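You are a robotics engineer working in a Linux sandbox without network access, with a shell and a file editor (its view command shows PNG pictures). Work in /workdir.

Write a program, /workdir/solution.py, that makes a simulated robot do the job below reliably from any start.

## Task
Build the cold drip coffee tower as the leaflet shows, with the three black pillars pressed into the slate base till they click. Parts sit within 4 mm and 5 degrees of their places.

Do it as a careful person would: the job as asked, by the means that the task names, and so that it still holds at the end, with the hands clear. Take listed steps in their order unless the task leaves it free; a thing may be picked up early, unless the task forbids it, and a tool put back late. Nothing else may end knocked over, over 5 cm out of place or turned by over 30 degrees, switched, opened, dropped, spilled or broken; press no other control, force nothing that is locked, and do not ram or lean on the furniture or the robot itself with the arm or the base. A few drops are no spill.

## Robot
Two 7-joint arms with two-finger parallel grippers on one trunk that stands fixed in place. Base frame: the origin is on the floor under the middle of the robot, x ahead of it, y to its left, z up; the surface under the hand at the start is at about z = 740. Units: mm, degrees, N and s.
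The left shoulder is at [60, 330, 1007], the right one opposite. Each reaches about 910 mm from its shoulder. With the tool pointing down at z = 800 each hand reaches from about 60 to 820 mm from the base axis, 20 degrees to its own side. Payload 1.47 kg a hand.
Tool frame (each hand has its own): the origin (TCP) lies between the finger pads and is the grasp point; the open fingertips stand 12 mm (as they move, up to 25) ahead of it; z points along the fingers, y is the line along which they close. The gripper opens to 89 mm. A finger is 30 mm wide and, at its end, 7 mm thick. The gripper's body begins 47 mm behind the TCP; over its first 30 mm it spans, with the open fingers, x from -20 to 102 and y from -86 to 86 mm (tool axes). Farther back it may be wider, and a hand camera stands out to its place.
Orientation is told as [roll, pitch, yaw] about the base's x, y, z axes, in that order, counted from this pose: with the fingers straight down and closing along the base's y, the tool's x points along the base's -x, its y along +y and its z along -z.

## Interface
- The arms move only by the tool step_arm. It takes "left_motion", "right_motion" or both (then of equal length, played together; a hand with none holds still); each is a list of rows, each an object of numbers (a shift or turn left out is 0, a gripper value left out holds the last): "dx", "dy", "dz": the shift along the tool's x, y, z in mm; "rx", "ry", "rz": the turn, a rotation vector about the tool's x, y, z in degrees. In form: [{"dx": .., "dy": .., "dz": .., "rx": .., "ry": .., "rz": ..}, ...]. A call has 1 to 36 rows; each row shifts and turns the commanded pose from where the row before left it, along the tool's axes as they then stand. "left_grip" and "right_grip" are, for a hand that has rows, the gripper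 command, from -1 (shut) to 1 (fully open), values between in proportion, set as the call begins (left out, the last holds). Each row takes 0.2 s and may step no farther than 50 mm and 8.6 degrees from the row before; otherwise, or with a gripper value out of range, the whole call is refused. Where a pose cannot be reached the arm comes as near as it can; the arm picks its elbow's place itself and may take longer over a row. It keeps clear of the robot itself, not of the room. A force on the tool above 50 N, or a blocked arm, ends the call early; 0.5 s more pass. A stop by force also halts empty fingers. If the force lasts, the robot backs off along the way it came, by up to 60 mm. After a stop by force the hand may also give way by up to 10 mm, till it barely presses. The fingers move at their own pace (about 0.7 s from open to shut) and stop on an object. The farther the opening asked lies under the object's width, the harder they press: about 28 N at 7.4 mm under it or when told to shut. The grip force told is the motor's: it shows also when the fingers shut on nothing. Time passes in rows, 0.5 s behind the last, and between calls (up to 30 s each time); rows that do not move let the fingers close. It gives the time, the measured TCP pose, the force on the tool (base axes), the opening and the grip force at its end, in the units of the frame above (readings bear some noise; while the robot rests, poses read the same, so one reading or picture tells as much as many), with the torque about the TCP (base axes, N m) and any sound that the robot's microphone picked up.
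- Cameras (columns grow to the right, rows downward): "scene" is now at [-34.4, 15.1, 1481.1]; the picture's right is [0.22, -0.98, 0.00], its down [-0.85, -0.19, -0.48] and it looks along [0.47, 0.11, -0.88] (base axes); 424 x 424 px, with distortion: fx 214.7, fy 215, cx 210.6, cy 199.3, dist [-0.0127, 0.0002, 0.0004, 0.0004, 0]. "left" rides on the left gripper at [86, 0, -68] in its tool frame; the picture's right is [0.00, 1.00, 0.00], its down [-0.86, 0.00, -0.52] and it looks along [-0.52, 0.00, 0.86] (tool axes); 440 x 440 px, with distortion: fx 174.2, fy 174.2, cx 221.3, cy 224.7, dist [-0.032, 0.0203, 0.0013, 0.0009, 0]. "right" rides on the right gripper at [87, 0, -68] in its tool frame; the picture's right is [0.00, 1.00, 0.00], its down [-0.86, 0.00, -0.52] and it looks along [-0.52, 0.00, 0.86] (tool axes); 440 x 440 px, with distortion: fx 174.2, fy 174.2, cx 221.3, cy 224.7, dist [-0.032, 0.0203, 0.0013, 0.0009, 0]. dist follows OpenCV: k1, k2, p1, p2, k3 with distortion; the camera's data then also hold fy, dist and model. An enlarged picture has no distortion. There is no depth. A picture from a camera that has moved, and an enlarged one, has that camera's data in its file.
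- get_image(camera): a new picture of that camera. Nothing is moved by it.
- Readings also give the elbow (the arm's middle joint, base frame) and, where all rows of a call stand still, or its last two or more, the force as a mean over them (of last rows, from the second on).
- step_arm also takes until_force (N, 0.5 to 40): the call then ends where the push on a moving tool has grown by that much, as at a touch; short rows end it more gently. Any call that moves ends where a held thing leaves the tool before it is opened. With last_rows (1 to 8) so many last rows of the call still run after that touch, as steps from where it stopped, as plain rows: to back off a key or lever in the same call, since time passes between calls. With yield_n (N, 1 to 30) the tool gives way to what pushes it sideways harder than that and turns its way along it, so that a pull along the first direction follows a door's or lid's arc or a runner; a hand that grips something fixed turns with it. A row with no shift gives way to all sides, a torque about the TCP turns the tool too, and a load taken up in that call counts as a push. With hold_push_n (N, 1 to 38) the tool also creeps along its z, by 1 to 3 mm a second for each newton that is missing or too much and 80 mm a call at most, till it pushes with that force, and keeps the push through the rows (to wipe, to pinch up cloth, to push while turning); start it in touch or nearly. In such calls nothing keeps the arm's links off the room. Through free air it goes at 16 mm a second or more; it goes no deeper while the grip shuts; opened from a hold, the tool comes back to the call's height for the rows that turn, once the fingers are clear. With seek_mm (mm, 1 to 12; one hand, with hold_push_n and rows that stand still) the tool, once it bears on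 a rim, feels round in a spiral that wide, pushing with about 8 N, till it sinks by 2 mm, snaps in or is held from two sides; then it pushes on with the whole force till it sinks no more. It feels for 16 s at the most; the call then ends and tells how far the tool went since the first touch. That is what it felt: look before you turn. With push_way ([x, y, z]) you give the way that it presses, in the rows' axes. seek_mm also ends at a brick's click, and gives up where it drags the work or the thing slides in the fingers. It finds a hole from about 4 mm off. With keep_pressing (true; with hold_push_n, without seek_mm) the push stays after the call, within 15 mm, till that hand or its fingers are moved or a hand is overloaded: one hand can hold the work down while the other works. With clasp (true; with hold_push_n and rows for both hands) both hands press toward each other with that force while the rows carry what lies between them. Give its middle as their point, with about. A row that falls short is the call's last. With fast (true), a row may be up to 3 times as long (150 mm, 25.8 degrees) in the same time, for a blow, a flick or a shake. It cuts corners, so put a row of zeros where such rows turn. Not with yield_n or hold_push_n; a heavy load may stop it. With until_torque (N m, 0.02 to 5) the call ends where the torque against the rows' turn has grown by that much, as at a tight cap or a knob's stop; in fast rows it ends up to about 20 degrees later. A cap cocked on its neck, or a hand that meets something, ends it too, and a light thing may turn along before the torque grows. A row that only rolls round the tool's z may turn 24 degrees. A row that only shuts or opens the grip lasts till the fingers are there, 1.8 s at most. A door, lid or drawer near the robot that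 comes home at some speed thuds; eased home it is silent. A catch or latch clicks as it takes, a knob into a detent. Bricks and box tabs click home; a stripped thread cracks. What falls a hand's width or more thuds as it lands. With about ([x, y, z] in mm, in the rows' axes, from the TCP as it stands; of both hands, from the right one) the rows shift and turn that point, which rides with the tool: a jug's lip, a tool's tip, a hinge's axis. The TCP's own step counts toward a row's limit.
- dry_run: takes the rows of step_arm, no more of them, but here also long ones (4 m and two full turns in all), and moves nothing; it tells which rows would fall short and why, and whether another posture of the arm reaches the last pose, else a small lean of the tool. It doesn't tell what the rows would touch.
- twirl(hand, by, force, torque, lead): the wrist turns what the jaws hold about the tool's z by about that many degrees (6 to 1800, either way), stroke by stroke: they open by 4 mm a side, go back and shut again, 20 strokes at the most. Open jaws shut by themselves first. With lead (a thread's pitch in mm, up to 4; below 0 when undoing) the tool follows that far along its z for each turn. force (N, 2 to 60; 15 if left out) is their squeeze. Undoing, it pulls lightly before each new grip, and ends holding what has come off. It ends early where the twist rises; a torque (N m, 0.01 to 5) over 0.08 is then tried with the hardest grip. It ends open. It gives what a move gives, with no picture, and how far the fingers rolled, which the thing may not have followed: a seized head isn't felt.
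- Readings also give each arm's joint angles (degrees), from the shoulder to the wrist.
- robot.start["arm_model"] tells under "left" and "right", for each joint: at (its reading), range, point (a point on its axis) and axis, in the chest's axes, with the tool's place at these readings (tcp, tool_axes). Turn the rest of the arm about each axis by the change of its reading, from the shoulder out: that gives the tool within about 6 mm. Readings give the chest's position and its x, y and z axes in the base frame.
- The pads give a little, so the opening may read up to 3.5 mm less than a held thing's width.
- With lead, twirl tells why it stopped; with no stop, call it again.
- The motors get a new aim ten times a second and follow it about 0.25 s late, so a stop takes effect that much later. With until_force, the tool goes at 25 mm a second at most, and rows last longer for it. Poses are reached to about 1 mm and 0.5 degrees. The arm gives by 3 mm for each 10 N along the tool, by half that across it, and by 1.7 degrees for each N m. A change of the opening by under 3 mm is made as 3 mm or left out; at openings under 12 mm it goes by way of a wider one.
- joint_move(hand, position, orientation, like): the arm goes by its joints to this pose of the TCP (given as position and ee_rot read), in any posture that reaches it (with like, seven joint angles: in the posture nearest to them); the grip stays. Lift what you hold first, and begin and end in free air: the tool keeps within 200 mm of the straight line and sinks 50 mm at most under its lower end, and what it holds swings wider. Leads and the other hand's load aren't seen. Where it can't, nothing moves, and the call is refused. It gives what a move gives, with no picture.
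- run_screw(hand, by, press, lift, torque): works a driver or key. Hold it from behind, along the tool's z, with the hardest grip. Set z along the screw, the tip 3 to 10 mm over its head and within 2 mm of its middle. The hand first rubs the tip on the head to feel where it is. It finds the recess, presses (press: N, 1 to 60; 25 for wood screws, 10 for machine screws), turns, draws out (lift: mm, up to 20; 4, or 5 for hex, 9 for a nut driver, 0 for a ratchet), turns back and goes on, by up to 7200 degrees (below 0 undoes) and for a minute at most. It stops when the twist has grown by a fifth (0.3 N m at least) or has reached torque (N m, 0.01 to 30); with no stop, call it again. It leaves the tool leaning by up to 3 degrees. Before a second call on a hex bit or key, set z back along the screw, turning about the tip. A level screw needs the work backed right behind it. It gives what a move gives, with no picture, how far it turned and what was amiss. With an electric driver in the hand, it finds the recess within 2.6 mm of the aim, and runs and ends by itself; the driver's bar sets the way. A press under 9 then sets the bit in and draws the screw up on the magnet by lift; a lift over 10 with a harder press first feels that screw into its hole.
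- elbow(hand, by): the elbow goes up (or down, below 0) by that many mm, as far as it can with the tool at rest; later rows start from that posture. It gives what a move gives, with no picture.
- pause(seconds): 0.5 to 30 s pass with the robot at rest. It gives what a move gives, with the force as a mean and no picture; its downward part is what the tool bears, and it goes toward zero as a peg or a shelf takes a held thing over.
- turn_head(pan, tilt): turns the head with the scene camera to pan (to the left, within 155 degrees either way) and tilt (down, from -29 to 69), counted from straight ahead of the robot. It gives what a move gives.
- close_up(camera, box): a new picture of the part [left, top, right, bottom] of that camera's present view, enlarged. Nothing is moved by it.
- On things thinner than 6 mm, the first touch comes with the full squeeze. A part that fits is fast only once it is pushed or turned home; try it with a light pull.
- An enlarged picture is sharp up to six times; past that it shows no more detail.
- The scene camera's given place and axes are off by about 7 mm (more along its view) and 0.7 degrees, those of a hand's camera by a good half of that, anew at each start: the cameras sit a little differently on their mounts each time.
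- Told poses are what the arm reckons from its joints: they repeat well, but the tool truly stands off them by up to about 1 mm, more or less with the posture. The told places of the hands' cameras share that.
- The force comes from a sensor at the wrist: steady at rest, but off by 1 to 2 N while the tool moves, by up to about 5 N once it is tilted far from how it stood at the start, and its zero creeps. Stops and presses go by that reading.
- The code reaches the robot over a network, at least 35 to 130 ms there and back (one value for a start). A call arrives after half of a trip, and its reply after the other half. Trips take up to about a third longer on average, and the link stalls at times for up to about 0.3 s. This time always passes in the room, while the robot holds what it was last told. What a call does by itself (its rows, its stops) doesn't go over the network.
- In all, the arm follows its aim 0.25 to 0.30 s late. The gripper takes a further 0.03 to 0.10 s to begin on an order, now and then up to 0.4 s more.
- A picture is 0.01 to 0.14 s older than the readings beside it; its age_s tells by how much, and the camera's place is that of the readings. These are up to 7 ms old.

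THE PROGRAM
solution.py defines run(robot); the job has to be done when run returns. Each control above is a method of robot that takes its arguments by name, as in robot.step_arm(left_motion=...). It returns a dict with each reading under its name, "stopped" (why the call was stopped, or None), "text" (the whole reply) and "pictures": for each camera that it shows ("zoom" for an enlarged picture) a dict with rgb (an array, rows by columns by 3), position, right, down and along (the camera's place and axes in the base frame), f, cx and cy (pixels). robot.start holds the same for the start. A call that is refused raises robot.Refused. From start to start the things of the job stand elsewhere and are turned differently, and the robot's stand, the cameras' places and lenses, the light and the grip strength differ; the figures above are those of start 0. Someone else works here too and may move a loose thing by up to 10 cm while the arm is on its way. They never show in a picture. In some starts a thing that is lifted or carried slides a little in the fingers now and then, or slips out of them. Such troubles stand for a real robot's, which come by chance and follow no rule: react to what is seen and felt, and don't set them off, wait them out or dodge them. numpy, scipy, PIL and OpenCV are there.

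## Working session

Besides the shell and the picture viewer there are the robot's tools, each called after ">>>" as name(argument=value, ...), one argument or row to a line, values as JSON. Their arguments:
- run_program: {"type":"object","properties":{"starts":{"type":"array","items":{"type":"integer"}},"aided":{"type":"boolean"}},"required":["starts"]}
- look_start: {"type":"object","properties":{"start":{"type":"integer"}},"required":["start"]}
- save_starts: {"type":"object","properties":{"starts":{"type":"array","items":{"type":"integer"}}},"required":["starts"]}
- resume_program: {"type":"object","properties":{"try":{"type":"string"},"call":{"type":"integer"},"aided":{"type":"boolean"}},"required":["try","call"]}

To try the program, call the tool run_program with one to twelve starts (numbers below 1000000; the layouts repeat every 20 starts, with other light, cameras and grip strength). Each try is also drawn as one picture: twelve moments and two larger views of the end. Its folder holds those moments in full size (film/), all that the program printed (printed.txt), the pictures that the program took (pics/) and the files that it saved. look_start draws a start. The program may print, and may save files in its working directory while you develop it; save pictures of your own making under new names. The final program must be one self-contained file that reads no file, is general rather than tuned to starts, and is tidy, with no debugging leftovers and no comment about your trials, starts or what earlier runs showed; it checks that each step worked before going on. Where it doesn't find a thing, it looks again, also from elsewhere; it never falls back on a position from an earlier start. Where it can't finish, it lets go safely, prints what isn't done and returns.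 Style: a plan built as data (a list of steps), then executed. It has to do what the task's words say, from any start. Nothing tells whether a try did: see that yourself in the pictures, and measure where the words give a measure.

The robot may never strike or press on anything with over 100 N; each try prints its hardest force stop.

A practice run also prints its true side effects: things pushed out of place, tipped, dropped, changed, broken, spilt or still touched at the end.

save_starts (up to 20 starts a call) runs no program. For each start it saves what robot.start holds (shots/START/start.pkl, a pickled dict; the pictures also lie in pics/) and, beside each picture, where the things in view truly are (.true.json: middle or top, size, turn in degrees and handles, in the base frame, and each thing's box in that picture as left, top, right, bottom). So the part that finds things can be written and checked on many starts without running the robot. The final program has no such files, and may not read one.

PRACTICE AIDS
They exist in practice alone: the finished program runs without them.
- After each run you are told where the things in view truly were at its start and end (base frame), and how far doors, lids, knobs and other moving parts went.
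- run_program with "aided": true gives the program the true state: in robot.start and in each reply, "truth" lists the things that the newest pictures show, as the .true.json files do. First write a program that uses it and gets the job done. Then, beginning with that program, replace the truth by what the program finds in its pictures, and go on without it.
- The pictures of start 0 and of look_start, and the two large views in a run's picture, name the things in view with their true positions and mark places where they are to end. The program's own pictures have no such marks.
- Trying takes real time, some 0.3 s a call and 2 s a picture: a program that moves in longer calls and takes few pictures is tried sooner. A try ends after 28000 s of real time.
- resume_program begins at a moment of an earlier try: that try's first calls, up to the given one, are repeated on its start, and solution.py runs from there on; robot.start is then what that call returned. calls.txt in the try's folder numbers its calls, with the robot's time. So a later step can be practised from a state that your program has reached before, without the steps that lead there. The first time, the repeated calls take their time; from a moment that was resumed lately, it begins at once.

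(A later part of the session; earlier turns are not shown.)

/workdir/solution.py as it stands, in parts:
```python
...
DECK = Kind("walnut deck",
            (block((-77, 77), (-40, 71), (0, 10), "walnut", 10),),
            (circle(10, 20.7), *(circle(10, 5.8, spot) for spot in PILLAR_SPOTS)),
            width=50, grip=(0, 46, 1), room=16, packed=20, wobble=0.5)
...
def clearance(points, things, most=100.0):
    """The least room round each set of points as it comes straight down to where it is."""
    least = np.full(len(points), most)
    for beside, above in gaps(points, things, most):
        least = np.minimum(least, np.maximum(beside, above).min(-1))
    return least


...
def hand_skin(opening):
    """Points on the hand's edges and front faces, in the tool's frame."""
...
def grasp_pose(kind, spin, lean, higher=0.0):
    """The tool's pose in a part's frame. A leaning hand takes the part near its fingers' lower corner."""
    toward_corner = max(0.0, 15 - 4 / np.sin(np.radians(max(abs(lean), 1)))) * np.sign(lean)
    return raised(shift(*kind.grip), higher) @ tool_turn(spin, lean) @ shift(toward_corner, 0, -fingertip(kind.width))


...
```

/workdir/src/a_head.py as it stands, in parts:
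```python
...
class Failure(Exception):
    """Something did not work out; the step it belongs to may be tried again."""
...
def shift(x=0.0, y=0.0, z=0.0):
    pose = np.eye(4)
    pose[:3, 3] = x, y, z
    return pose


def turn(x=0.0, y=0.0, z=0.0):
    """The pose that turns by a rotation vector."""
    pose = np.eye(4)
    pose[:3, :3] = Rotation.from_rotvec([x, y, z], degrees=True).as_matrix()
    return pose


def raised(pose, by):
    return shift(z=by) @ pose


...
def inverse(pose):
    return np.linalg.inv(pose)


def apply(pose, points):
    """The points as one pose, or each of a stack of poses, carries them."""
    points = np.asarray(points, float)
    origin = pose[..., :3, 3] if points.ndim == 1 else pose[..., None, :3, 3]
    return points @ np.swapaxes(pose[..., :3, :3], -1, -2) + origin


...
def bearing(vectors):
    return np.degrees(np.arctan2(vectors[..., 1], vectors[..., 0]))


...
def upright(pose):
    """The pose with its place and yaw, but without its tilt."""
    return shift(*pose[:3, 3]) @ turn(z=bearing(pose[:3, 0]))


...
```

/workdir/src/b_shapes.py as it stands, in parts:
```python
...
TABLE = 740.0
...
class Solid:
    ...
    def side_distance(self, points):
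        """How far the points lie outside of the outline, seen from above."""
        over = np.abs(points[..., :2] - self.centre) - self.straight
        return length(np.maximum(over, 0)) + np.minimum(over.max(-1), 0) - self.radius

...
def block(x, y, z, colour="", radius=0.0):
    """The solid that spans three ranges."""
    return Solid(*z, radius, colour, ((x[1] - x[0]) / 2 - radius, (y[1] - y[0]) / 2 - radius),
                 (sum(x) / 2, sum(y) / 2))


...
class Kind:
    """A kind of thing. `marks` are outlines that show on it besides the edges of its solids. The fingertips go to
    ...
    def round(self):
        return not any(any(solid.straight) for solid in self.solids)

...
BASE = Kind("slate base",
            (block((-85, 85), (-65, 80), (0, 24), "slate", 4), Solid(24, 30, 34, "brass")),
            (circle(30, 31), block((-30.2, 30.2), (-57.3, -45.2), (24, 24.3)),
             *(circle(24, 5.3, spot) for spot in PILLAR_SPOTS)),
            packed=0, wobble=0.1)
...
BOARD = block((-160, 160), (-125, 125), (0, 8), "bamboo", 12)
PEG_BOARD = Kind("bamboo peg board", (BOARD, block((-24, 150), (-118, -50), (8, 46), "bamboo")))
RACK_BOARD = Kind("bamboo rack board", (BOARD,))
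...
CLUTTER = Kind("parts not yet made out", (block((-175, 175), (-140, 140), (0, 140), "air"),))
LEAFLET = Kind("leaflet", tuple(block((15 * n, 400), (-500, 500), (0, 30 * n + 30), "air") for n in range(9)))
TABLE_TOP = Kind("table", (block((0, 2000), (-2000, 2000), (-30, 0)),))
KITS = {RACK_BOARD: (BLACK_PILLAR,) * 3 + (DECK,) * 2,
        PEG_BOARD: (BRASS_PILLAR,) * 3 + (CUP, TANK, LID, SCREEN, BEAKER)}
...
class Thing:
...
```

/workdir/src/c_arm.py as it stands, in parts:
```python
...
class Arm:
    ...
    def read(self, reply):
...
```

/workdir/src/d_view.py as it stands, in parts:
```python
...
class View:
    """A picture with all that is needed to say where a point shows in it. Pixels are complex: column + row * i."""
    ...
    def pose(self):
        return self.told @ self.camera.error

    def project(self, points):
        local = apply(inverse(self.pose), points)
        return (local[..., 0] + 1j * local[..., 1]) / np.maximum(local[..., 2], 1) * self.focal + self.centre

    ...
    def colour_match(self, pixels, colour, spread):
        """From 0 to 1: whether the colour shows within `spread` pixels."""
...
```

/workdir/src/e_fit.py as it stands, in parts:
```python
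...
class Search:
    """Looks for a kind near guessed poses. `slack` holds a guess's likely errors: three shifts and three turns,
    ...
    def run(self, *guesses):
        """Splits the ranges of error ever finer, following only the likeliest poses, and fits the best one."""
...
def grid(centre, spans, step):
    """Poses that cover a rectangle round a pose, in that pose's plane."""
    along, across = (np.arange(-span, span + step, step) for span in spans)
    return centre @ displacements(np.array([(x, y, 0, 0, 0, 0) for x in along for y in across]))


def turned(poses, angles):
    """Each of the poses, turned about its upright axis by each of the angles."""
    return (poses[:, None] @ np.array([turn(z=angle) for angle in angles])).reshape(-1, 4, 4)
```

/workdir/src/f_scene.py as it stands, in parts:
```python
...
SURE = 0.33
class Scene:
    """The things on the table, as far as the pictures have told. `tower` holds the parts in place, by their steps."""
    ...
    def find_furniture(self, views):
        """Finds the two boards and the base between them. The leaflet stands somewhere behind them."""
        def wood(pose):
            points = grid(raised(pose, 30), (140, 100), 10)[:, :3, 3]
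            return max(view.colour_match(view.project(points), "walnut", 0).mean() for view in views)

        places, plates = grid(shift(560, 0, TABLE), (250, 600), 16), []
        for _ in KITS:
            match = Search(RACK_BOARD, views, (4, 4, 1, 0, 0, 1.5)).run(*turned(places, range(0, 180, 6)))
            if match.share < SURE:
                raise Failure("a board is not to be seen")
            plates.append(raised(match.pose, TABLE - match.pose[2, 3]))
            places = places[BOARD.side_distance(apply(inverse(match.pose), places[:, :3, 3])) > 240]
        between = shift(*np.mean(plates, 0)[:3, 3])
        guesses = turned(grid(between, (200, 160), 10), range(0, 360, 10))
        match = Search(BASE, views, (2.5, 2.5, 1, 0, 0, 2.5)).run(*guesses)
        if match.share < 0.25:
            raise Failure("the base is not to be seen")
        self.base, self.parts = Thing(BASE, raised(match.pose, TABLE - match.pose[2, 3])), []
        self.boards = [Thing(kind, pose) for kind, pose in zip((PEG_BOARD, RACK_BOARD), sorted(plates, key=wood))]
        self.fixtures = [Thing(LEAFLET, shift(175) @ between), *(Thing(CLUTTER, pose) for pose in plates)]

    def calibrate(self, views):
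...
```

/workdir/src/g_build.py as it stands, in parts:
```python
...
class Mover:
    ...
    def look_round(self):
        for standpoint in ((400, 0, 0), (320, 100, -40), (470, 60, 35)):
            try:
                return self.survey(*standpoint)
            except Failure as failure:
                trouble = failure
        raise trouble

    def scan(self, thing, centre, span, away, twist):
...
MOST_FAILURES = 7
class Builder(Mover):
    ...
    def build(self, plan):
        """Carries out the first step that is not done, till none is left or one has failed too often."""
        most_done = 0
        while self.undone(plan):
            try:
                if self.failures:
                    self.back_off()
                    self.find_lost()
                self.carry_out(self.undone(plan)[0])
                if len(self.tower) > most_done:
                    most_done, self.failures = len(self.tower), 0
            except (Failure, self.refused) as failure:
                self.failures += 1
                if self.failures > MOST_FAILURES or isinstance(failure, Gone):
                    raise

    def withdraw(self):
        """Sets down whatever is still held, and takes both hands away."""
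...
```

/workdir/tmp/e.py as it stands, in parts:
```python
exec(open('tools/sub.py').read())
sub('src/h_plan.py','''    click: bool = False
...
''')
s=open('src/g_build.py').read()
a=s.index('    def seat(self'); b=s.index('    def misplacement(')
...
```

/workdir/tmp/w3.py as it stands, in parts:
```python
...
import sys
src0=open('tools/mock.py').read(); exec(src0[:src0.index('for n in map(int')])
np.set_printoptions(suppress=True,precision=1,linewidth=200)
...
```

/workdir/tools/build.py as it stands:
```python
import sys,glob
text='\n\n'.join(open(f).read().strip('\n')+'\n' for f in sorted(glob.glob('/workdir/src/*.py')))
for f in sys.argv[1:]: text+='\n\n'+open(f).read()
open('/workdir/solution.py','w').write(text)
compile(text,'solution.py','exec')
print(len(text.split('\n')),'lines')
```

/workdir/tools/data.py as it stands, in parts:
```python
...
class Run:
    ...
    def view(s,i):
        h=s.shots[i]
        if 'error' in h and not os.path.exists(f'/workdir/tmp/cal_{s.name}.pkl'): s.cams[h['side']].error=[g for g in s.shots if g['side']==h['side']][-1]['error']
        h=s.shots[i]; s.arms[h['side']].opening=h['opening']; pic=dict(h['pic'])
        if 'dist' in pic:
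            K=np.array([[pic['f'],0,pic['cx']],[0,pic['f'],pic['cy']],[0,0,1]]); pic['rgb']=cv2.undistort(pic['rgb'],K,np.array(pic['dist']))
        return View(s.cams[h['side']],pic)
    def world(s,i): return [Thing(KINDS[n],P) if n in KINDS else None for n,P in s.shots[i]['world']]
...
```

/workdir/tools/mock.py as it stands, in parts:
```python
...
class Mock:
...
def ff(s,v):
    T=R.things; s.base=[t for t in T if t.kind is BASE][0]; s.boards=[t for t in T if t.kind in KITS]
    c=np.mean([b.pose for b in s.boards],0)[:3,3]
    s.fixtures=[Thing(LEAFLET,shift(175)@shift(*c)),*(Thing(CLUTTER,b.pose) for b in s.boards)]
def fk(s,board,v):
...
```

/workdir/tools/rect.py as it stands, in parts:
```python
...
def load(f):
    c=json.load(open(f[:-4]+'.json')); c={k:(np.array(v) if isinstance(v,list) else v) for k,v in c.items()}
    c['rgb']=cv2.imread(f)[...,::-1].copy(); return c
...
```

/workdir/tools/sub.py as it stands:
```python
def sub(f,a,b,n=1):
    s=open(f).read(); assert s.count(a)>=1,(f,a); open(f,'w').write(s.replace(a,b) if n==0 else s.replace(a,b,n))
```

View /workdir/tmp/ma.png

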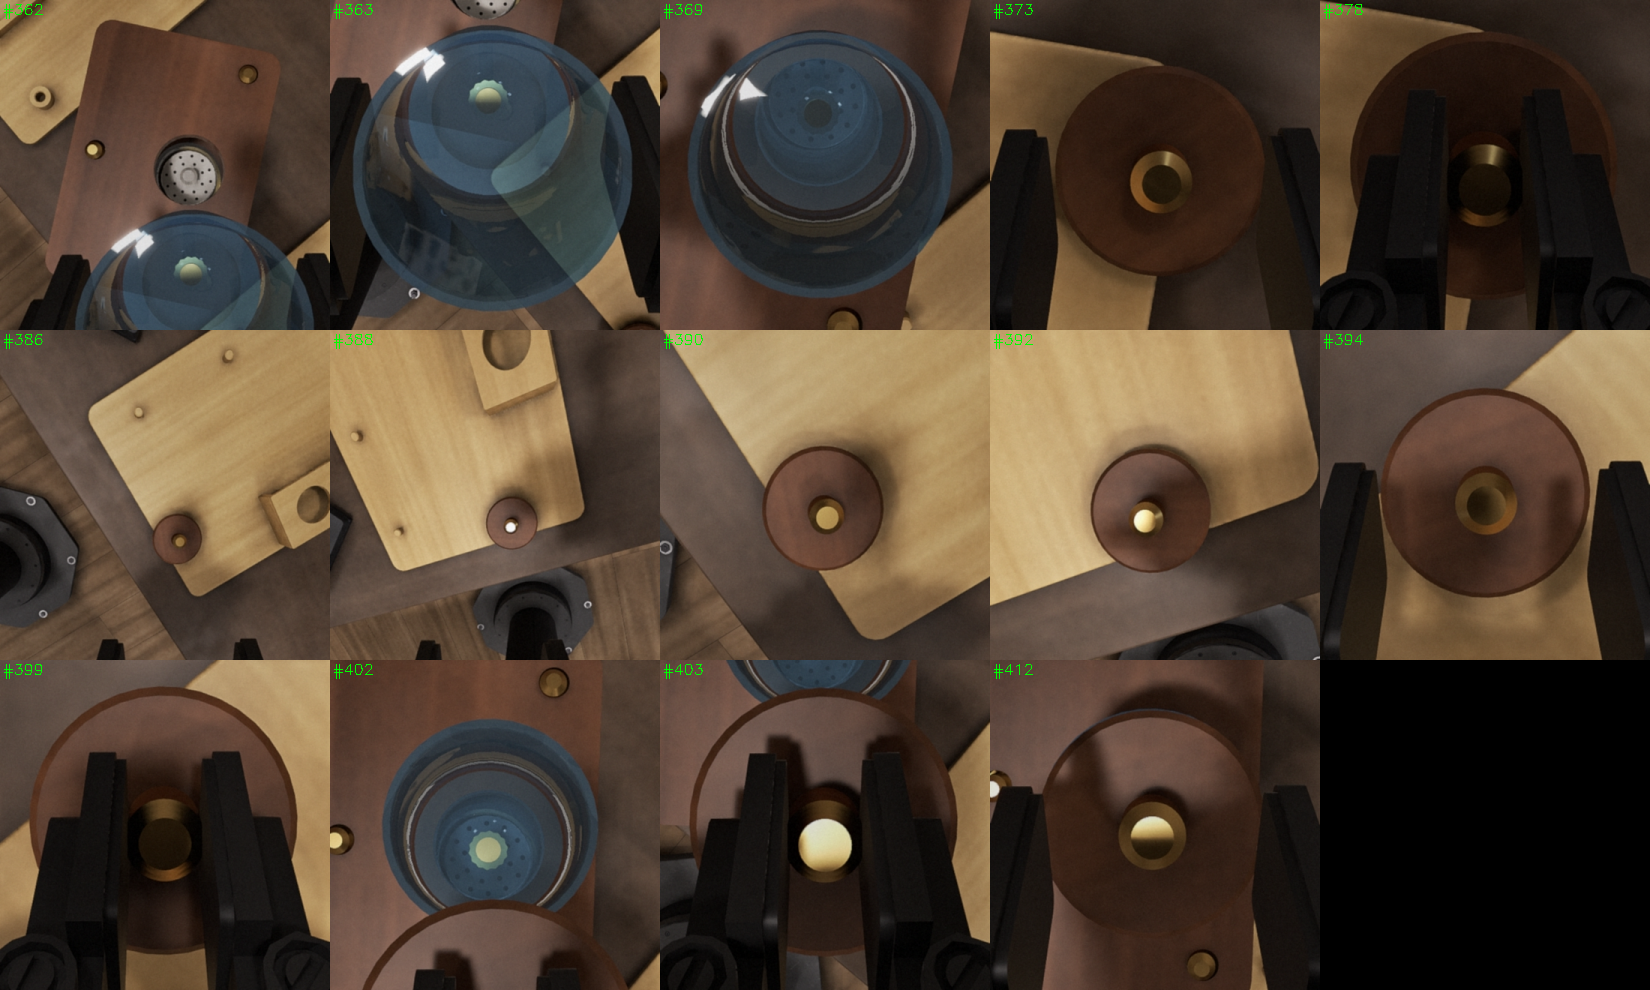

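View /workdir/tmp/mb.png

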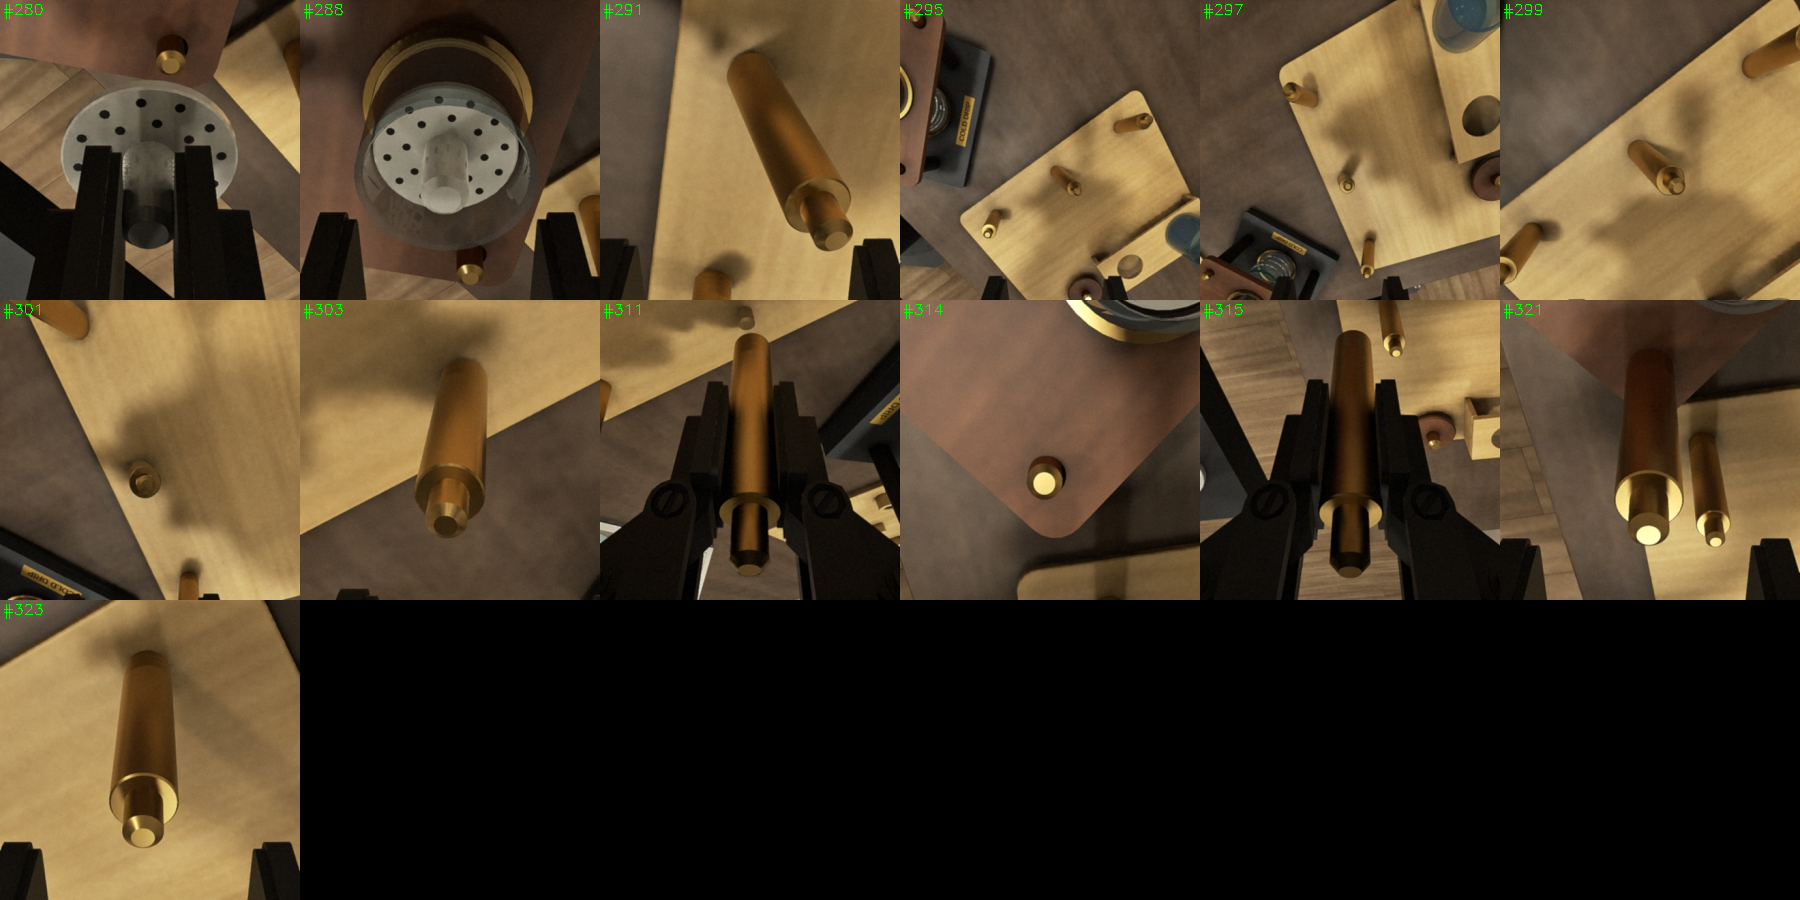

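View /workdir/tmp/mc.png

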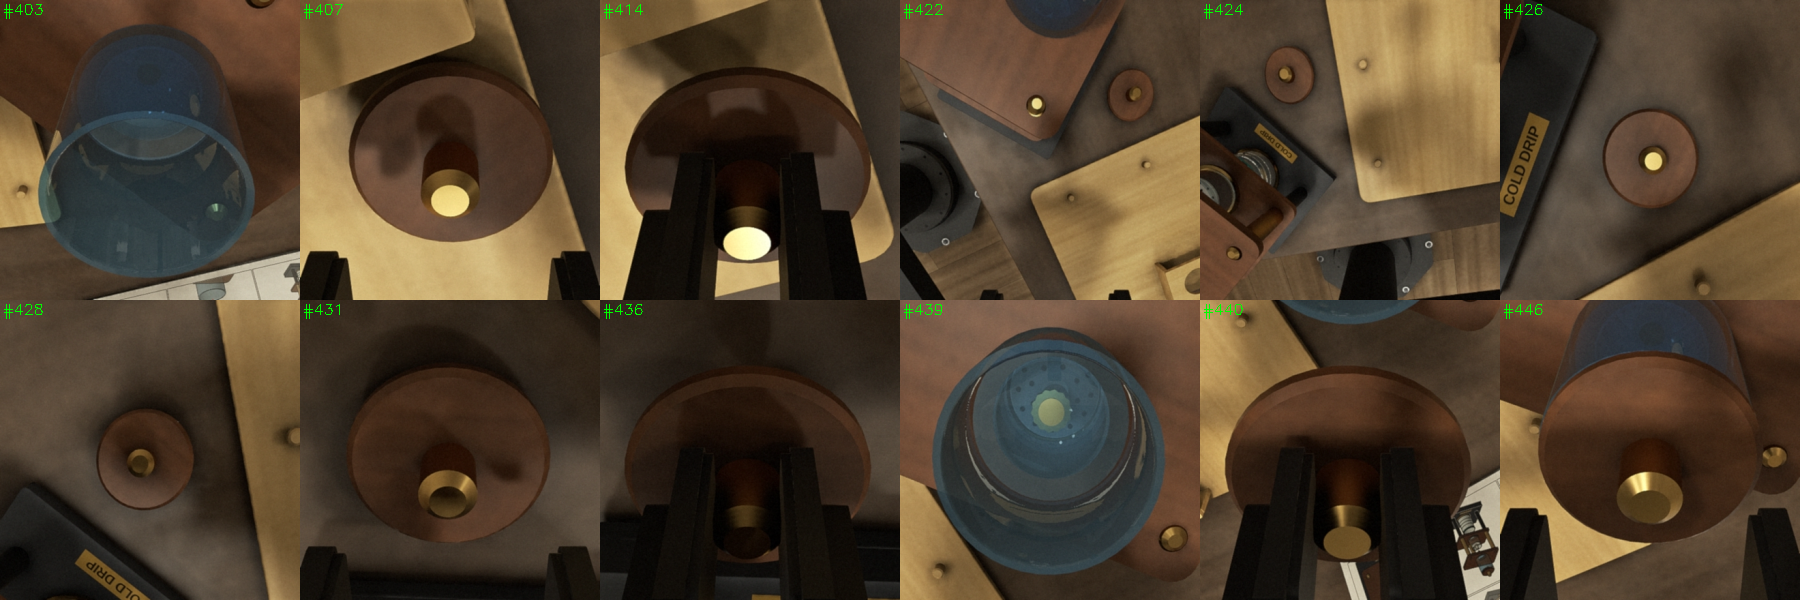

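```bash
cd /workdir && cat tools/sub.py && python3 - <<'E'
exec(open('tools/sub.py').read())
sub('src/b_shapes.py','''LEAFLET = Kind("leaflet", tuple(block((15 * n, 400), (-500, 500), (0, 30 * n + 30), "air") for n in range(9)))
''','''LEAFLET = Kind("leaflet", (block((0, 297), (-210, 210), (-3, 0), "white"),))
LEAFLET_LEAN = turn(y=-62)
LEAFLET_STAND = Kind("leaflet on its stand",
                     tuple(block((15 * n - 12, 300), (-225, 225), (0, 30 * n + 30), "air") for n in range(9)))
''')
sub('src/f_scene.py','''        """Finds the two boards and the base between them. The leaflet stands somewhere behind them."""
        def wood(pose):
            points = grid(raised(pose, 30), (140, 100), 10)[:, :3, 3]
            return max(view.colour_match(view.project(points), "walnut", 0).mean() for view in views)

        places, plates = grid(shift(560, 0, TABLE), (250, 600), 16), []
        for _ in KITS:
            match = Search(RACK_BOARD, views, (4, 4, 1, 0, 0, 1.5)).run(*turned(places, range(0, 180, 6)))
            if match.share < SURE:
                raise Failure("a board is not to be seen")
            plates.append(raised(match.pose, TABLE - match.pose[2, 3]))
            places = places[BOARD.side_distance(apply(inverse(match.pose), places[:, :3, 3])) > 240]
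        between = shift(*np.mean(plates, 0)[:3, 3])
        guesses = turned(grid(between, (200, 160), 10), range(0, 360, 10))
        match = Search(BASE, views, (2.5, 2.5, 1, 0, 0, 2.5)).run(*guesses)
        if match.share < 0.25:
            raise Failure("the base is not to be seen")
        self.base, self.parts = Thing(BASE, raised(match.pose, TABLE - match.pose[2, 3])), []
        self.boards = [Thing(kind, pose) for kind, pose in zip((PEG_BOARD, RACK_BOARD), sorted(plates, key=wood))]
        self.fixtures = [Thing(LEAFLET, shift(175) @ between), *(Thing(CLUTTER, pose) for pose in plates)]
''','''        """Finds the two boards, the base between them, and the leaflet behind them."""
        def on_table(kind, guesses, aside, askew, needed=SURE):
            match = Search(kind, views, (aside, aside, 1, 0, 0, askew)).run(*guesses)
            if match.share < needed:
                raise Failure(f"the {kind.name} is not to be seen")
            return upright(raised(match.pose, TABLE - match.pose[2, 3]))

        def wood(pose):
            points = grid(raised(pose, 30), (140, 100), 10)[:, :3, 3]
            return max(view.colour_match(view.project(points), "walnut", 0).mean() for view in views)

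        places, plates = grid(shift(560, 0, TABLE), (250, 600), 16), []
        for _ in KITS:
            plates.append(on_table(RACK_BOARD, turned(places, range(0, 180, 6)), 4, 1.5))
            places = places[BOARD.side_distance(apply(inverse(plates[-1]), places[:, :3, 3])) > 240]
        between = shift(*np.mean(plates, 0)[:3, 3])
        base = on_table(BASE, turned(grid(between, (200, 160), 10), range(0, 360, 10)), 2.5, 2.5, needed=0.25)
        behind = turned(grid(shift(280) @ between, (130, 250), 16), range(-30, 31, 3))
        leaflet = on_table(LEAFLET, behind @ LEAFLET_LEAN, 4, 0.8)
        self.base, self.parts = Thing(BASE, base), []
        self.boards = [Thing(kind, pose) for kind, pose in zip((PEG_BOARD, RACK_BOARD), sorted(plates, key=wood))]
        self.fixtures = [Thing(LEAFLET_STAND, leaflet), *(Thing(CLUTTER, pose) for pose in plates)]
''')
sub('src/g_build.py','''                if self.failures > MOST_FAILURES or isinstance(failure, Gone):
                    raise
''','''                if self.failures > MOST_FAILURES or isinstance(failure, Gone):
                    raise
                print(f"Trying again: {failure}.")
''')
sub('src/g_build.py','''            except Failure as failure:
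                trouble = failure
''','''            except Failure as failure:
                print(f"Looking again: {failure}.")
                trouble = failure
''')
E
cat > tmp/w7.py <<'E'
exec(open('tools/data.py').read())
out={}
for f in sorted(glob.glob('runs/01[2-9]_*'))[int(sys.argv[1])::2]:
    if not os.path.exists(f+'/data.pkl'): continue
    try: R=Run(f[5:])
    except Exception as e: print(f,e); continue
    if len(R.shots)<22 or R.shots[0]['tag']!='overview': continue
    for c in R.cams.values(): c.error=np.eye(4)
    views=[]
    for i in (0,1):
        h=R.shots[i]; R.arms[h['side']].opening=h['opening']; views.append(View(R.cams[h['side']],h['pic']))
    S=Scene(); t0=time.time(); shares=[]
    _r=Search.run
    def r(s,*g):
        m=_r(s,*g); shares.append(round(m.share,2)); return m
    Search.run=r
    try: S.find_furniture(views)
    except Failure as e: print(f,'FAIL',e); continue
    finally: Search.run=_r
    L=S.fixtures[0].pose; n=int(f.split('start')[1])%20; out[n]=L
    print(f[5:],n,shares,L[:2,3].round(),bearing(L[:3,0]).round(1),'base',(S.base.pose[:2,3]-R.world(20)[0].pose[:2,3]).round(),f'{time.time()-t0:.0f}s',flush=True)
pickle.dump(out,open(f'tmp/leaf{sys.argv[1]}.pkl','wb'))
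E
(timeout 560 python3 tmp/w7.py 0 > tmp/w7_0.txt 2>&1 & timeout 560 python3 tmp/w7.py 1 > tmp/w7_1.txt 2>&1; wait); cat tmp/w7_0.txt tmp/w7_1.txt | sort -k2 -n
```

```text
def sub(f,a,b,n=1):
    s=open(f).read(); assert s.count(a)>=1,(f,a); open(f,'w').write(s.replace(a,b) if n==0 else s.replace(a,b,n))
014_start0 0 [np.float64(0.62), np.float64(0.76), np.float64(0.68), np.float64(0.7)] [787.  83.] -2.8 base [ 2. -1.] 14s
018_start1020 0 [np.float64(0.58), np.float64(0.77), np.float64(0.62), np.float64(0.75)] [785.  85.] -3.0 base [2. 1.] 14s
019_start1040 0 [np.float64(0.61), np.float64(0.75), np.float64(0.66), np.float64(0.71)] [787.  82.] -4.0 base [2. 0.] 14s
017_start1001 1 [np.float64(0.53), np.float64(0.76), np.float64(0.63), np.float64(0.81)] [845.  82.] 0.8 base [-2.  4.] 14s
017_start1002 2 [np.float64(0.63), np.float64(0.76), np.float64(0.67), np.float64(0.74)] [901. 265.] 3.7 base [2. 2.] 12s
014_start3 3 [np.float64(0.53), np.float64(0.55), np.float64(0.44), np.float64(0.68)] [844. 109.] 0.4 base [ 6. -0.] 15s
019_start1043 3 [np.float64(0.69), np.float64(0.6), np.float64(0.55), np.float64(0.76)] [829. 108.] 1.1 base [-3. -4.] 13s
015_start4 4 [np.float64(0.54), np.float64(0.52), np.float64(0.44), np.float64(0.79)] [758. -40.] 14.4 base [2. 8.] 13s
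017_start1004 4 [np.float64(0.56), np.float64(0.67), np.float64(0.51), np.float64(0.63)] [765. -52.] 18.0 base [ 5. -1.] 14s
014_start5 5 [np.float64(0.62), np.float64(0.73), np.float64(0.56), np.float64(0.72)] [797. 127.] -3.1 base [0. 1.] 15s
018_start1025 5 [np.float64(0.67), np.float64(0.75), np.float64(0.59), np.float64(0.75)] [804. 125.] -3.9 base [1. 2.] 13s
019_start1045 5 [np.float64(0.7), np.float64(0.76), np.float64(0.66), np.float64(0.83)] [801. 130.] -3.3 base [-1.  7.] 14s
017_start1006 6 [np.float64(0.51), np.float64(0.74), np.float64(0.55), np.float64(0.69)] [867.  43.] 14.1 base [4. 1.] 15s
017_start1007 7 [np.float64(0.58), np.float64(0.78), np.float64(0.59), np.float64(0.66)] [788. 128.] 7.7 base [-3. -3.] 14s
014_start8 8 [np.float64(0.66), np.float64(0.45), np.float64(0.52), np.float64(0.74)] [794. 102.] -11.7 base [ 5. -5.] 16s
019_start1048 8 [np.float64(0.6), np.float64(0.61), np.float64(0.5), np.float64(0.62)] [792.  99.] -14.3 base [2. 7.] 14s
017_start1009 9 [np.float64(0.64), np.float64(0.59), np.float64(0.5), np.float64(0.7)] [803.  -2.] 9.5 base [4. 0.] 14s
015_start10 10 [np.float64(0.63), np.float64(0.68), np.float64(0.62), np.float64(0.81)] [910.  39.] 14.7 base [ 5. -3.] 14s
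018_start1030 10 [np.float64(0.65), np.float64(0.68), np.float64(0.59), np.float64(0.83)] [912.  41.] 15.0 base [73.  1.] 14s
019_start1050 10 [np.float64(0.49), np.float64(0.68), np.float64(0.45), np.float64(0.62)] [913.  36.] 14.7 base [ 4. -4.] 14s
015_start11 11 [np.float64(0.59), np.float64(0.67), np.float64(0.43), np.float64(0.6)] [798. 202.] 3.7 base [ 2. -4.] 14s
019_start1051 11 [np.float64(0.61), np.float64(0.69), np.float64(0.53), np.float64(0.78)] [791. 217.] 2.8 base [2. 2.] 14s
015_start12 12 [np.float64(0.7), np.float64(0.73), np.float64(0.58), np.float64(0.86)] [806.  64.] 10.1 base [ 4. -3.] 14s
019_start1052 12 [np.float64(0.64), np.float64(0.73), np.float64(0.52), np.float64(0.79)] [809.  72.] 10.7 base [ 0. -2.] 14s
017_start1013 13 [np.float64(0.58), np.float64(0.73), np.float64(0.61), np.float64(0.69)] [857. 268.] 2.3 base [7. 2.] 14s
016_start14 14 [np.float64(0.67), np.float64(0.55), np.float64(0.57), np.float64(0.66)] [800. -19.] 13.9 base [2. 9.] 12s
019_start1054 14 [np.float64(0.68), np.float64(0.53), np.float64(0.61), np.float64(0.73)] [792. -27.] 14.3 base [ 1. -1.] 14s
016_start15 15 [np.float64(0.58), np.float64(0.74), np.float64(0.57), np.float64(0.77)] [838. 240.] 9.7 base [ 3. -2.] 14s
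019_start1055 15 [np.float64(0.54), np.float64(0.74), np.float64(0.4), np.float64(0.62)] [828. 241.] 9.6 base [-4.  3.] 13s
017_start1016 16 [np.float64(0.6), np.float64(0.64), np.float64(0.51), np.float64(0.72)] [815. -17.] 11.6 base [-0. -5.] 14s
018_start1037 17 [np.float64(0.57), np.float64(0.5), np.float64(0.52), np.float64(0.82)] [783.  33.] 19.2 base [-72. -12.] 14s
019_start1057 17 [np.float64(0.56), np.float64(0.52), np.float64(0.56), np.float64(0.67)] [788.  34.] 21.0 base [-2.  5.] 14s
016_start18 18 [np.float64(0.64), np.float64(0.76), np.float64(0.49), np.float64(0.66)] [796. 179.] -14.5 base [2. 1.] 13s
019_start1058 18 [np.float64(0.65), np.float64(0.76), np.float64(0.61), np.float64(0.8)] [791. 173.] -14.2 base [-1.  2.] 14s
016_start19 19 [np.float64(0.62), np.float64(0.66), np.float64(0.56), np.float64(0.83)] [823. -22.] 8.3 base [-4. -1.] 13s
019_start1059 19 [np.float64(0.61), np.float64(0.47), np.float64(0.56), np.float64(0.65)] [833. -23.] 8.8 base [ 3. -5.] 14s
```

```bash
cd /workdir && python3 - <<'E'
exec(open('tools/sub.py').read())
sub('tools/mock.py',"s.fixtures=[Thing(LEAFLET,shift(175)@shift(*c)),","s.fixtures=[Thing(LEAFLET_STAND,shift(-float(os.environ.get('NEAR',0)))@LEAF[n%20]),")
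sub('tools/mock.py',"ST={}\n","ST={}\nLEAF={**pickle.load(open('/workdir/tmp/leaf0.pkl','rb')),**pickle.load(open('/workdir/tmp/leaf1.pkl','rb'))}\n")
E
ls shots | tr '\n' ' '; (NEAR=15 timeout 560 python3 tools/mock.py 0 1 2 3 4 5 6 7 8 9 > tmp/k0.txt 2>&1 & NEAR=15 timeout 560 python3 tools/mock.py 10 11 12 13 14 15 16 17 18 19 > tmp/k1.txt 2>&1; wait); echo; cut -c1-260 tmp/k0.txt tmp/k1.txt
```

```text
0 1 10 11 12 13 14 15 16 17 18 19 2 3 4 5 6 7 8 9 
0 bea:r12 pil:l0 pil:l0 pil:l0 dec:l0 cup:r12 scr:r12 pil:r22 pil:r12 pil:r12 dec:l0 tan:r22 lid:r22 t=447 stretch=610 j5=27 j6=31 j7=165 cpu74 []
1 bea:r12 pil:l0 pil:l0 pil:l0 dec:l0 cup:r22 scr:r22 pil:r22 pil:r32 pil:r12 dec:l0 tan:r32 lid:r32 t=446 stretch=615 j5=41 j6=31 j7=159 cpu75 []
2 bea:r22 pil:l0 pil:l0 pil:l12 dec:l0 cup:r22 scr:r22 pil:r12 pil:r32 pil:r22 dec:l0 tan:r32 lid:r32 t=440 stretch=627 j5=40 j6=32 j7=161 cpu71 []
3 bea:r12 pil:l0 pil:l0 pil:l0 dec:l0 cup:r12 scr:r12 pil:r0 pil:r22 pil:r12 dec:l0 tan:r22 lid:r22 t=447 stretch=617 j5=28 j6=34 j7=168 cpu80 []
4 bea:r0 pil:l0 pil:l0 pil:l0 dec:l0 cup:r0 scr:r0 pil:r0 pil:r0 pil:r0 dec:l0 tan:r0 lid:r12 t=446 stretch=575 j5=14 j6=30 j7=158 cpu82 []
5 bea:r12 pil:l0 pil:l0 pil:l0 dec:l0 cup:r12 scr:r12 pil:r0 pil:r22 pil:r22 dec:l0 tan:r22 lid:r22 t=464 stretch=612 j5=26 j6=31 j7=165 cpu106 []
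10 bea:r12 pil:l0 pil:l0 pil:l12 dec:l0 cup:r12 scr:r12 pil:r0 pil:r22 pil:r22 dec:l0 tan:r22 lid:r22 t=443 stretch=612 j5=27 j6=36 j7=166 cpu74 []
11 bea:r0 pil:l0 pil:l0 pil:l0 dec:l0 cup:r0 scr:r0 pil:r0 pil:r12 pil:r12 dec:l0 tan:r12 lid:r12 t=452 stretch=606 j5=15 j6=30 j7=159 cpu77 []
12 bea:r0 pil:l0 pil:l0 pil:l0 dec:l0 cup:r0 scr:r0 pil:r0 pil:r12 pil:r0 dec:l0 tan:r12 lid:r12 t=466 stretch=619 j5=16 j6=31 j7=162 cpu79 []
13 bea:r12 pil:l0 pil:l0 pil:l0 dec:l0 cup:r12 scr:r12 pil:r22 pil:r12 pil:r22 dec:l0 tan:r22 lid:r32 t=442 stretch=625 j5=38 j6=34 j7=167 cpu80 []
14 bea:r0 pil:l0 pil:l0 pil:l0 dec:l0 cup:r0 scr:r0 pil:r0 pil:r0 pil:r0 dec:l0 tan:r0 lid:r12 t=446 stretch=599 j5=14 j6=30 j7=160 cpu75 []
15 bea:r12 pil:l0 pil:l0 pil:l0 dec:l0 cup:r22 scr:r22 pil:r32 pil:r22 pil:r12 dec:l0 tan:r32 lid:r32 t=441 stretch=614 j5=40 j6=34 j7=158 cpu73 []
16 bea:r0 pil:l0 pil:l0 pil:l0 dec:l0 cup:r12 scr:r12 pil:r12 pil:r22 pil:r0 dec:l0 tan:r22 lid:r22 t=446 stretch=607 j5=27 j6=33 j7=165 cpu76 []
```

```bash
cd /workdir && (NEAR=15 timeout 560 python3 tools/mock.py 6 7 8 9 > tmp/k0.txt 2>&1 & NEAR=15 timeout 560 python3 tools/mock.py 17 18 19 > tmp/k1.txt 2>&1; wait); echo; cut -c1-260 tmp/k0.txt tmp/k1.txt; cat tmp/w4.py
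```

```text
6 bea:r12 pil:l0 pil:l0 pil:l12 dec:l0 cup:r12 scr:r12 pil:r32 pil:r12 pil:r12 dec:l0 tan:r22 lid:r32 t=440 stretch=618 j5=38 j6=33 j7=164 cpu84 []
7 bea:r12 pil:l0 pil:l0 pil:l0 dec:l0 cup:r12 scr:r22 pil:r22 pil:r22 pil:r12 dec:l0 tan:r22 lid:r22 t=458 stretch=619 j5=28 j6=32 j7=170 cpu104 []
8 bea:r0 pil:l0 pil:l0 pil:l0 dec:l0 cup:r0 scr:r0 pil:r0 pil:r0 pil:r12 dec:l0 tan:r12 lid:r12 t=446 stretch=593 j5=16 j6=30 j7=159 cpu64 []
9 bea:r0 pil:l0 pil:l0 pil:l0 dec:l0 cup:r0 scr:r0 pil:r0 pil:r0 pil:r0 dec:l0 tan:r0 lid:r0 t=454 stretch=602 j5=8 j6=30 j7=161 cpu60 []
17 bea:r0 pil:l0 pil:l0 pil:l0 dec:l0 cup:r0 scr:r0 pil:r0 pil:r0 pil:r0 dec:l0 tan:r0 lid:r0 t=460 stretch=600 j5=7 j6=28 j7=164 cpu98 []
18 bea:r12 pil:l0 pil:l0 pil:l0 dec:l0 cup:r22 scr:r22 pil:r12 pil:r32 pil:r22 dec:l0 tan:r22 lid:r32 t=447 stretch=629 j5=41 j6=28 j7=161 cpu79 []
19 bea:r12 pil:l0 pil:l0 pil:l0 dec:l0 cup:r0 scr:r0 pil:r12 pil:r0 pil:r12 dec:l0 tan:r12 lid:r12 t=452 stretch=629 j5=17 j6=33 j7=163 cpu69 []
exec(open('tmp/w3.py').read().split("if __name__")[0])
for n in range(20):
    b=setup(n,10); step=PLAN[10]; s=b.scene
    decks=[p for p in R.things if p.kind is DECK]
    R2=Mock(n); far=max((p for p in R2.things if p.kind is DECK),key=lambda p:p.pose[0,3])
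    pts=apply(far.pose@grasp_pose(DECK,180,0)[None],hand_skin(66))
    L=[t for t in R2.truth if 'leaf' in t['name']]
    print(n,'leaflet zone',clearance(pts,s.fixtures[:1],99).round(1),'zone x',s.fixtures[0].pose[0,3].round(),'deck',far.pose[:3,3].round(),'boards',[bd.pose[:2,3].round().tolist() for bd in s.boards],[(t['centre'],t['yaw']) for t in L[:1]])
```

```bash
cd /workdir && cat > tmp/w8.py <<'E'
import sys; sys.argv=['x','none']
exec(open('tools/mock.py').read().split("for n in map(int")[0])
for n in range(20):
    R=Mock(n); far=max((p for p in R.things if p.kind is DECK),key=lambda p:p.pose[0,3])
    L=[Thing(LEAFLET_STAND,LEAF[n])]
    print(n,[clearance(apply(far.pose@grasp_pose(DECK,sp,0)[None],hand_skin(66)),L,99).round().tolist() for sp in (0,180)],end=' | ')
E
python3 tmp/w8.py; echo; python3 tools/build.py; awk 'length>120' solution.py | wc -l; python3 -m pyflakes solution.py 2>&1 | head; python3 -c "import ast;ast.parse(open('solution.py').read())"; diff solution.py tmp/solution_020.py | head -90
```

```text
0 [[99.0], [99]] | 1 [[99.0], [99]] | 2 [[61.0], [61.0]] | 3 [[50.0], [50.0]] | 4 [[99.0], [99]] | 5 [[99.0], [99]] | 6 [[74.0], [99.0]] | 7 [[80.0], [89.0]] | 8 [[99], [99]] | 9 [[99.0], [99]] | 10 [[99.0], [99]] | 11 [[54.0], [54.0]] | 12 [[93.0], [99.0]] | 13 [[71.0], [71.0]] | 14 [[99.0], [99]] | 15 [[29.0], [29.0]] | 16 [[82.0], [99.0]] | 17 [[59.0], [91.0]] | 18 [[99.0], [99]] | 19 [[99.0], [99]] | 
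1548 lines
0
python3.13: No module named pyflakes
306,309c306
< LEAFLET = Kind("leaflet", (block((0, 297), (-210, 210), (-3, 0), "white"),))
< LEAFLET_LEAN = turn(y=-62)
< LEAFLET_STAND = Kind("leaflet on its stand",
<                      tuple(block((15 * n - 12, 300), (-225, 225), (0, 30 * n + 30), "air") for n in range(9)))
---
> LEAFLET = Kind("leaflet", tuple(block((15 * n, 400), (-500, 500), (0, 30 * n + 30), "air") for n in range(9)))
889,895c886
<         """Finds the two boards, the base between them, and the leaflet behind them."""
<         def on_table(kind, guesses, aside, askew, needed=SURE):
<             match = Search(kind, views, (aside, aside, 1, 0, 0, askew)).run(*guesses)
<             if match.share < needed:
<                 raise Failure(f"the {kind.name} is not to be seen")
<             return upright(raised(match.pose, TABLE - match.pose[2, 3]))
< 
---
>         """Finds the two boards and the base between them. The leaflet stands somewhere behind them."""
902,903c893,897
<             plates.append(on_table(RACK_BOARD, turned(places, range(0, 180, 6)), 4, 1.5))
<             places = places[BOARD.side_distance(apply(inverse(plates[-1]), places[:, :3, 3])) > 240]
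---
>             match = Search(RACK_BOARD, views, (4, 4, 1, 0, 0, 1.5)).run(*turned(places, range(0, 180, 6)))
>             if match.share < SURE:
>                 raise Failure("a board is not to be seen")
>             plates.append(raised(match.pose, TABLE - match.pose[2, 3]))
>             places = places[BOARD.side_distance(apply(inverse(match.pose), places[:, :3, 3])) > 240]
905,908c899,903
<         base = on_table(BASE, turned(grid(between, (200, 160), 10), range(0, 360, 10)), 2.5, 2.5, needed=0.25)
<         behind = turned(grid(shift(280) @ between, (130, 250), 16), range(-30, 31, 3))
<         leaflet = on_table(LEAFLET, behind @ LEAFLET_LEAN, 4, 0.8)
<         self.base, self.parts = Thing(BASE, base), []
---
>         guesses = turned(grid(between, (200, 160), 10), range(0, 360, 10))
>         match = Search(BASE, views, (2.5, 2.5, 1, 0, 0, 2.5)).run(*guesses)
>         if match.share < 0.25:
>             raise Failure("the base is not to be seen")
>         self.base, self.parts = Thing(BASE, raised(match.pose, TABLE - match.pose[2, 3])), []
910c905
<         self.fixtures = [Thing(LEAFLET_STAND, leaflet), *(Thing(CLUTTER, pose) for pose in plates)]
---
>         self.fixtures = [Thing(LEAFLET, shift(175) @ between), *(Thing(CLUTTER, pose) for pose in plates)]
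1131d1125
<                 print(f"Looking again: {failure}.")
1491d1484
<                 print(f"Trying again: {failure}.")
```

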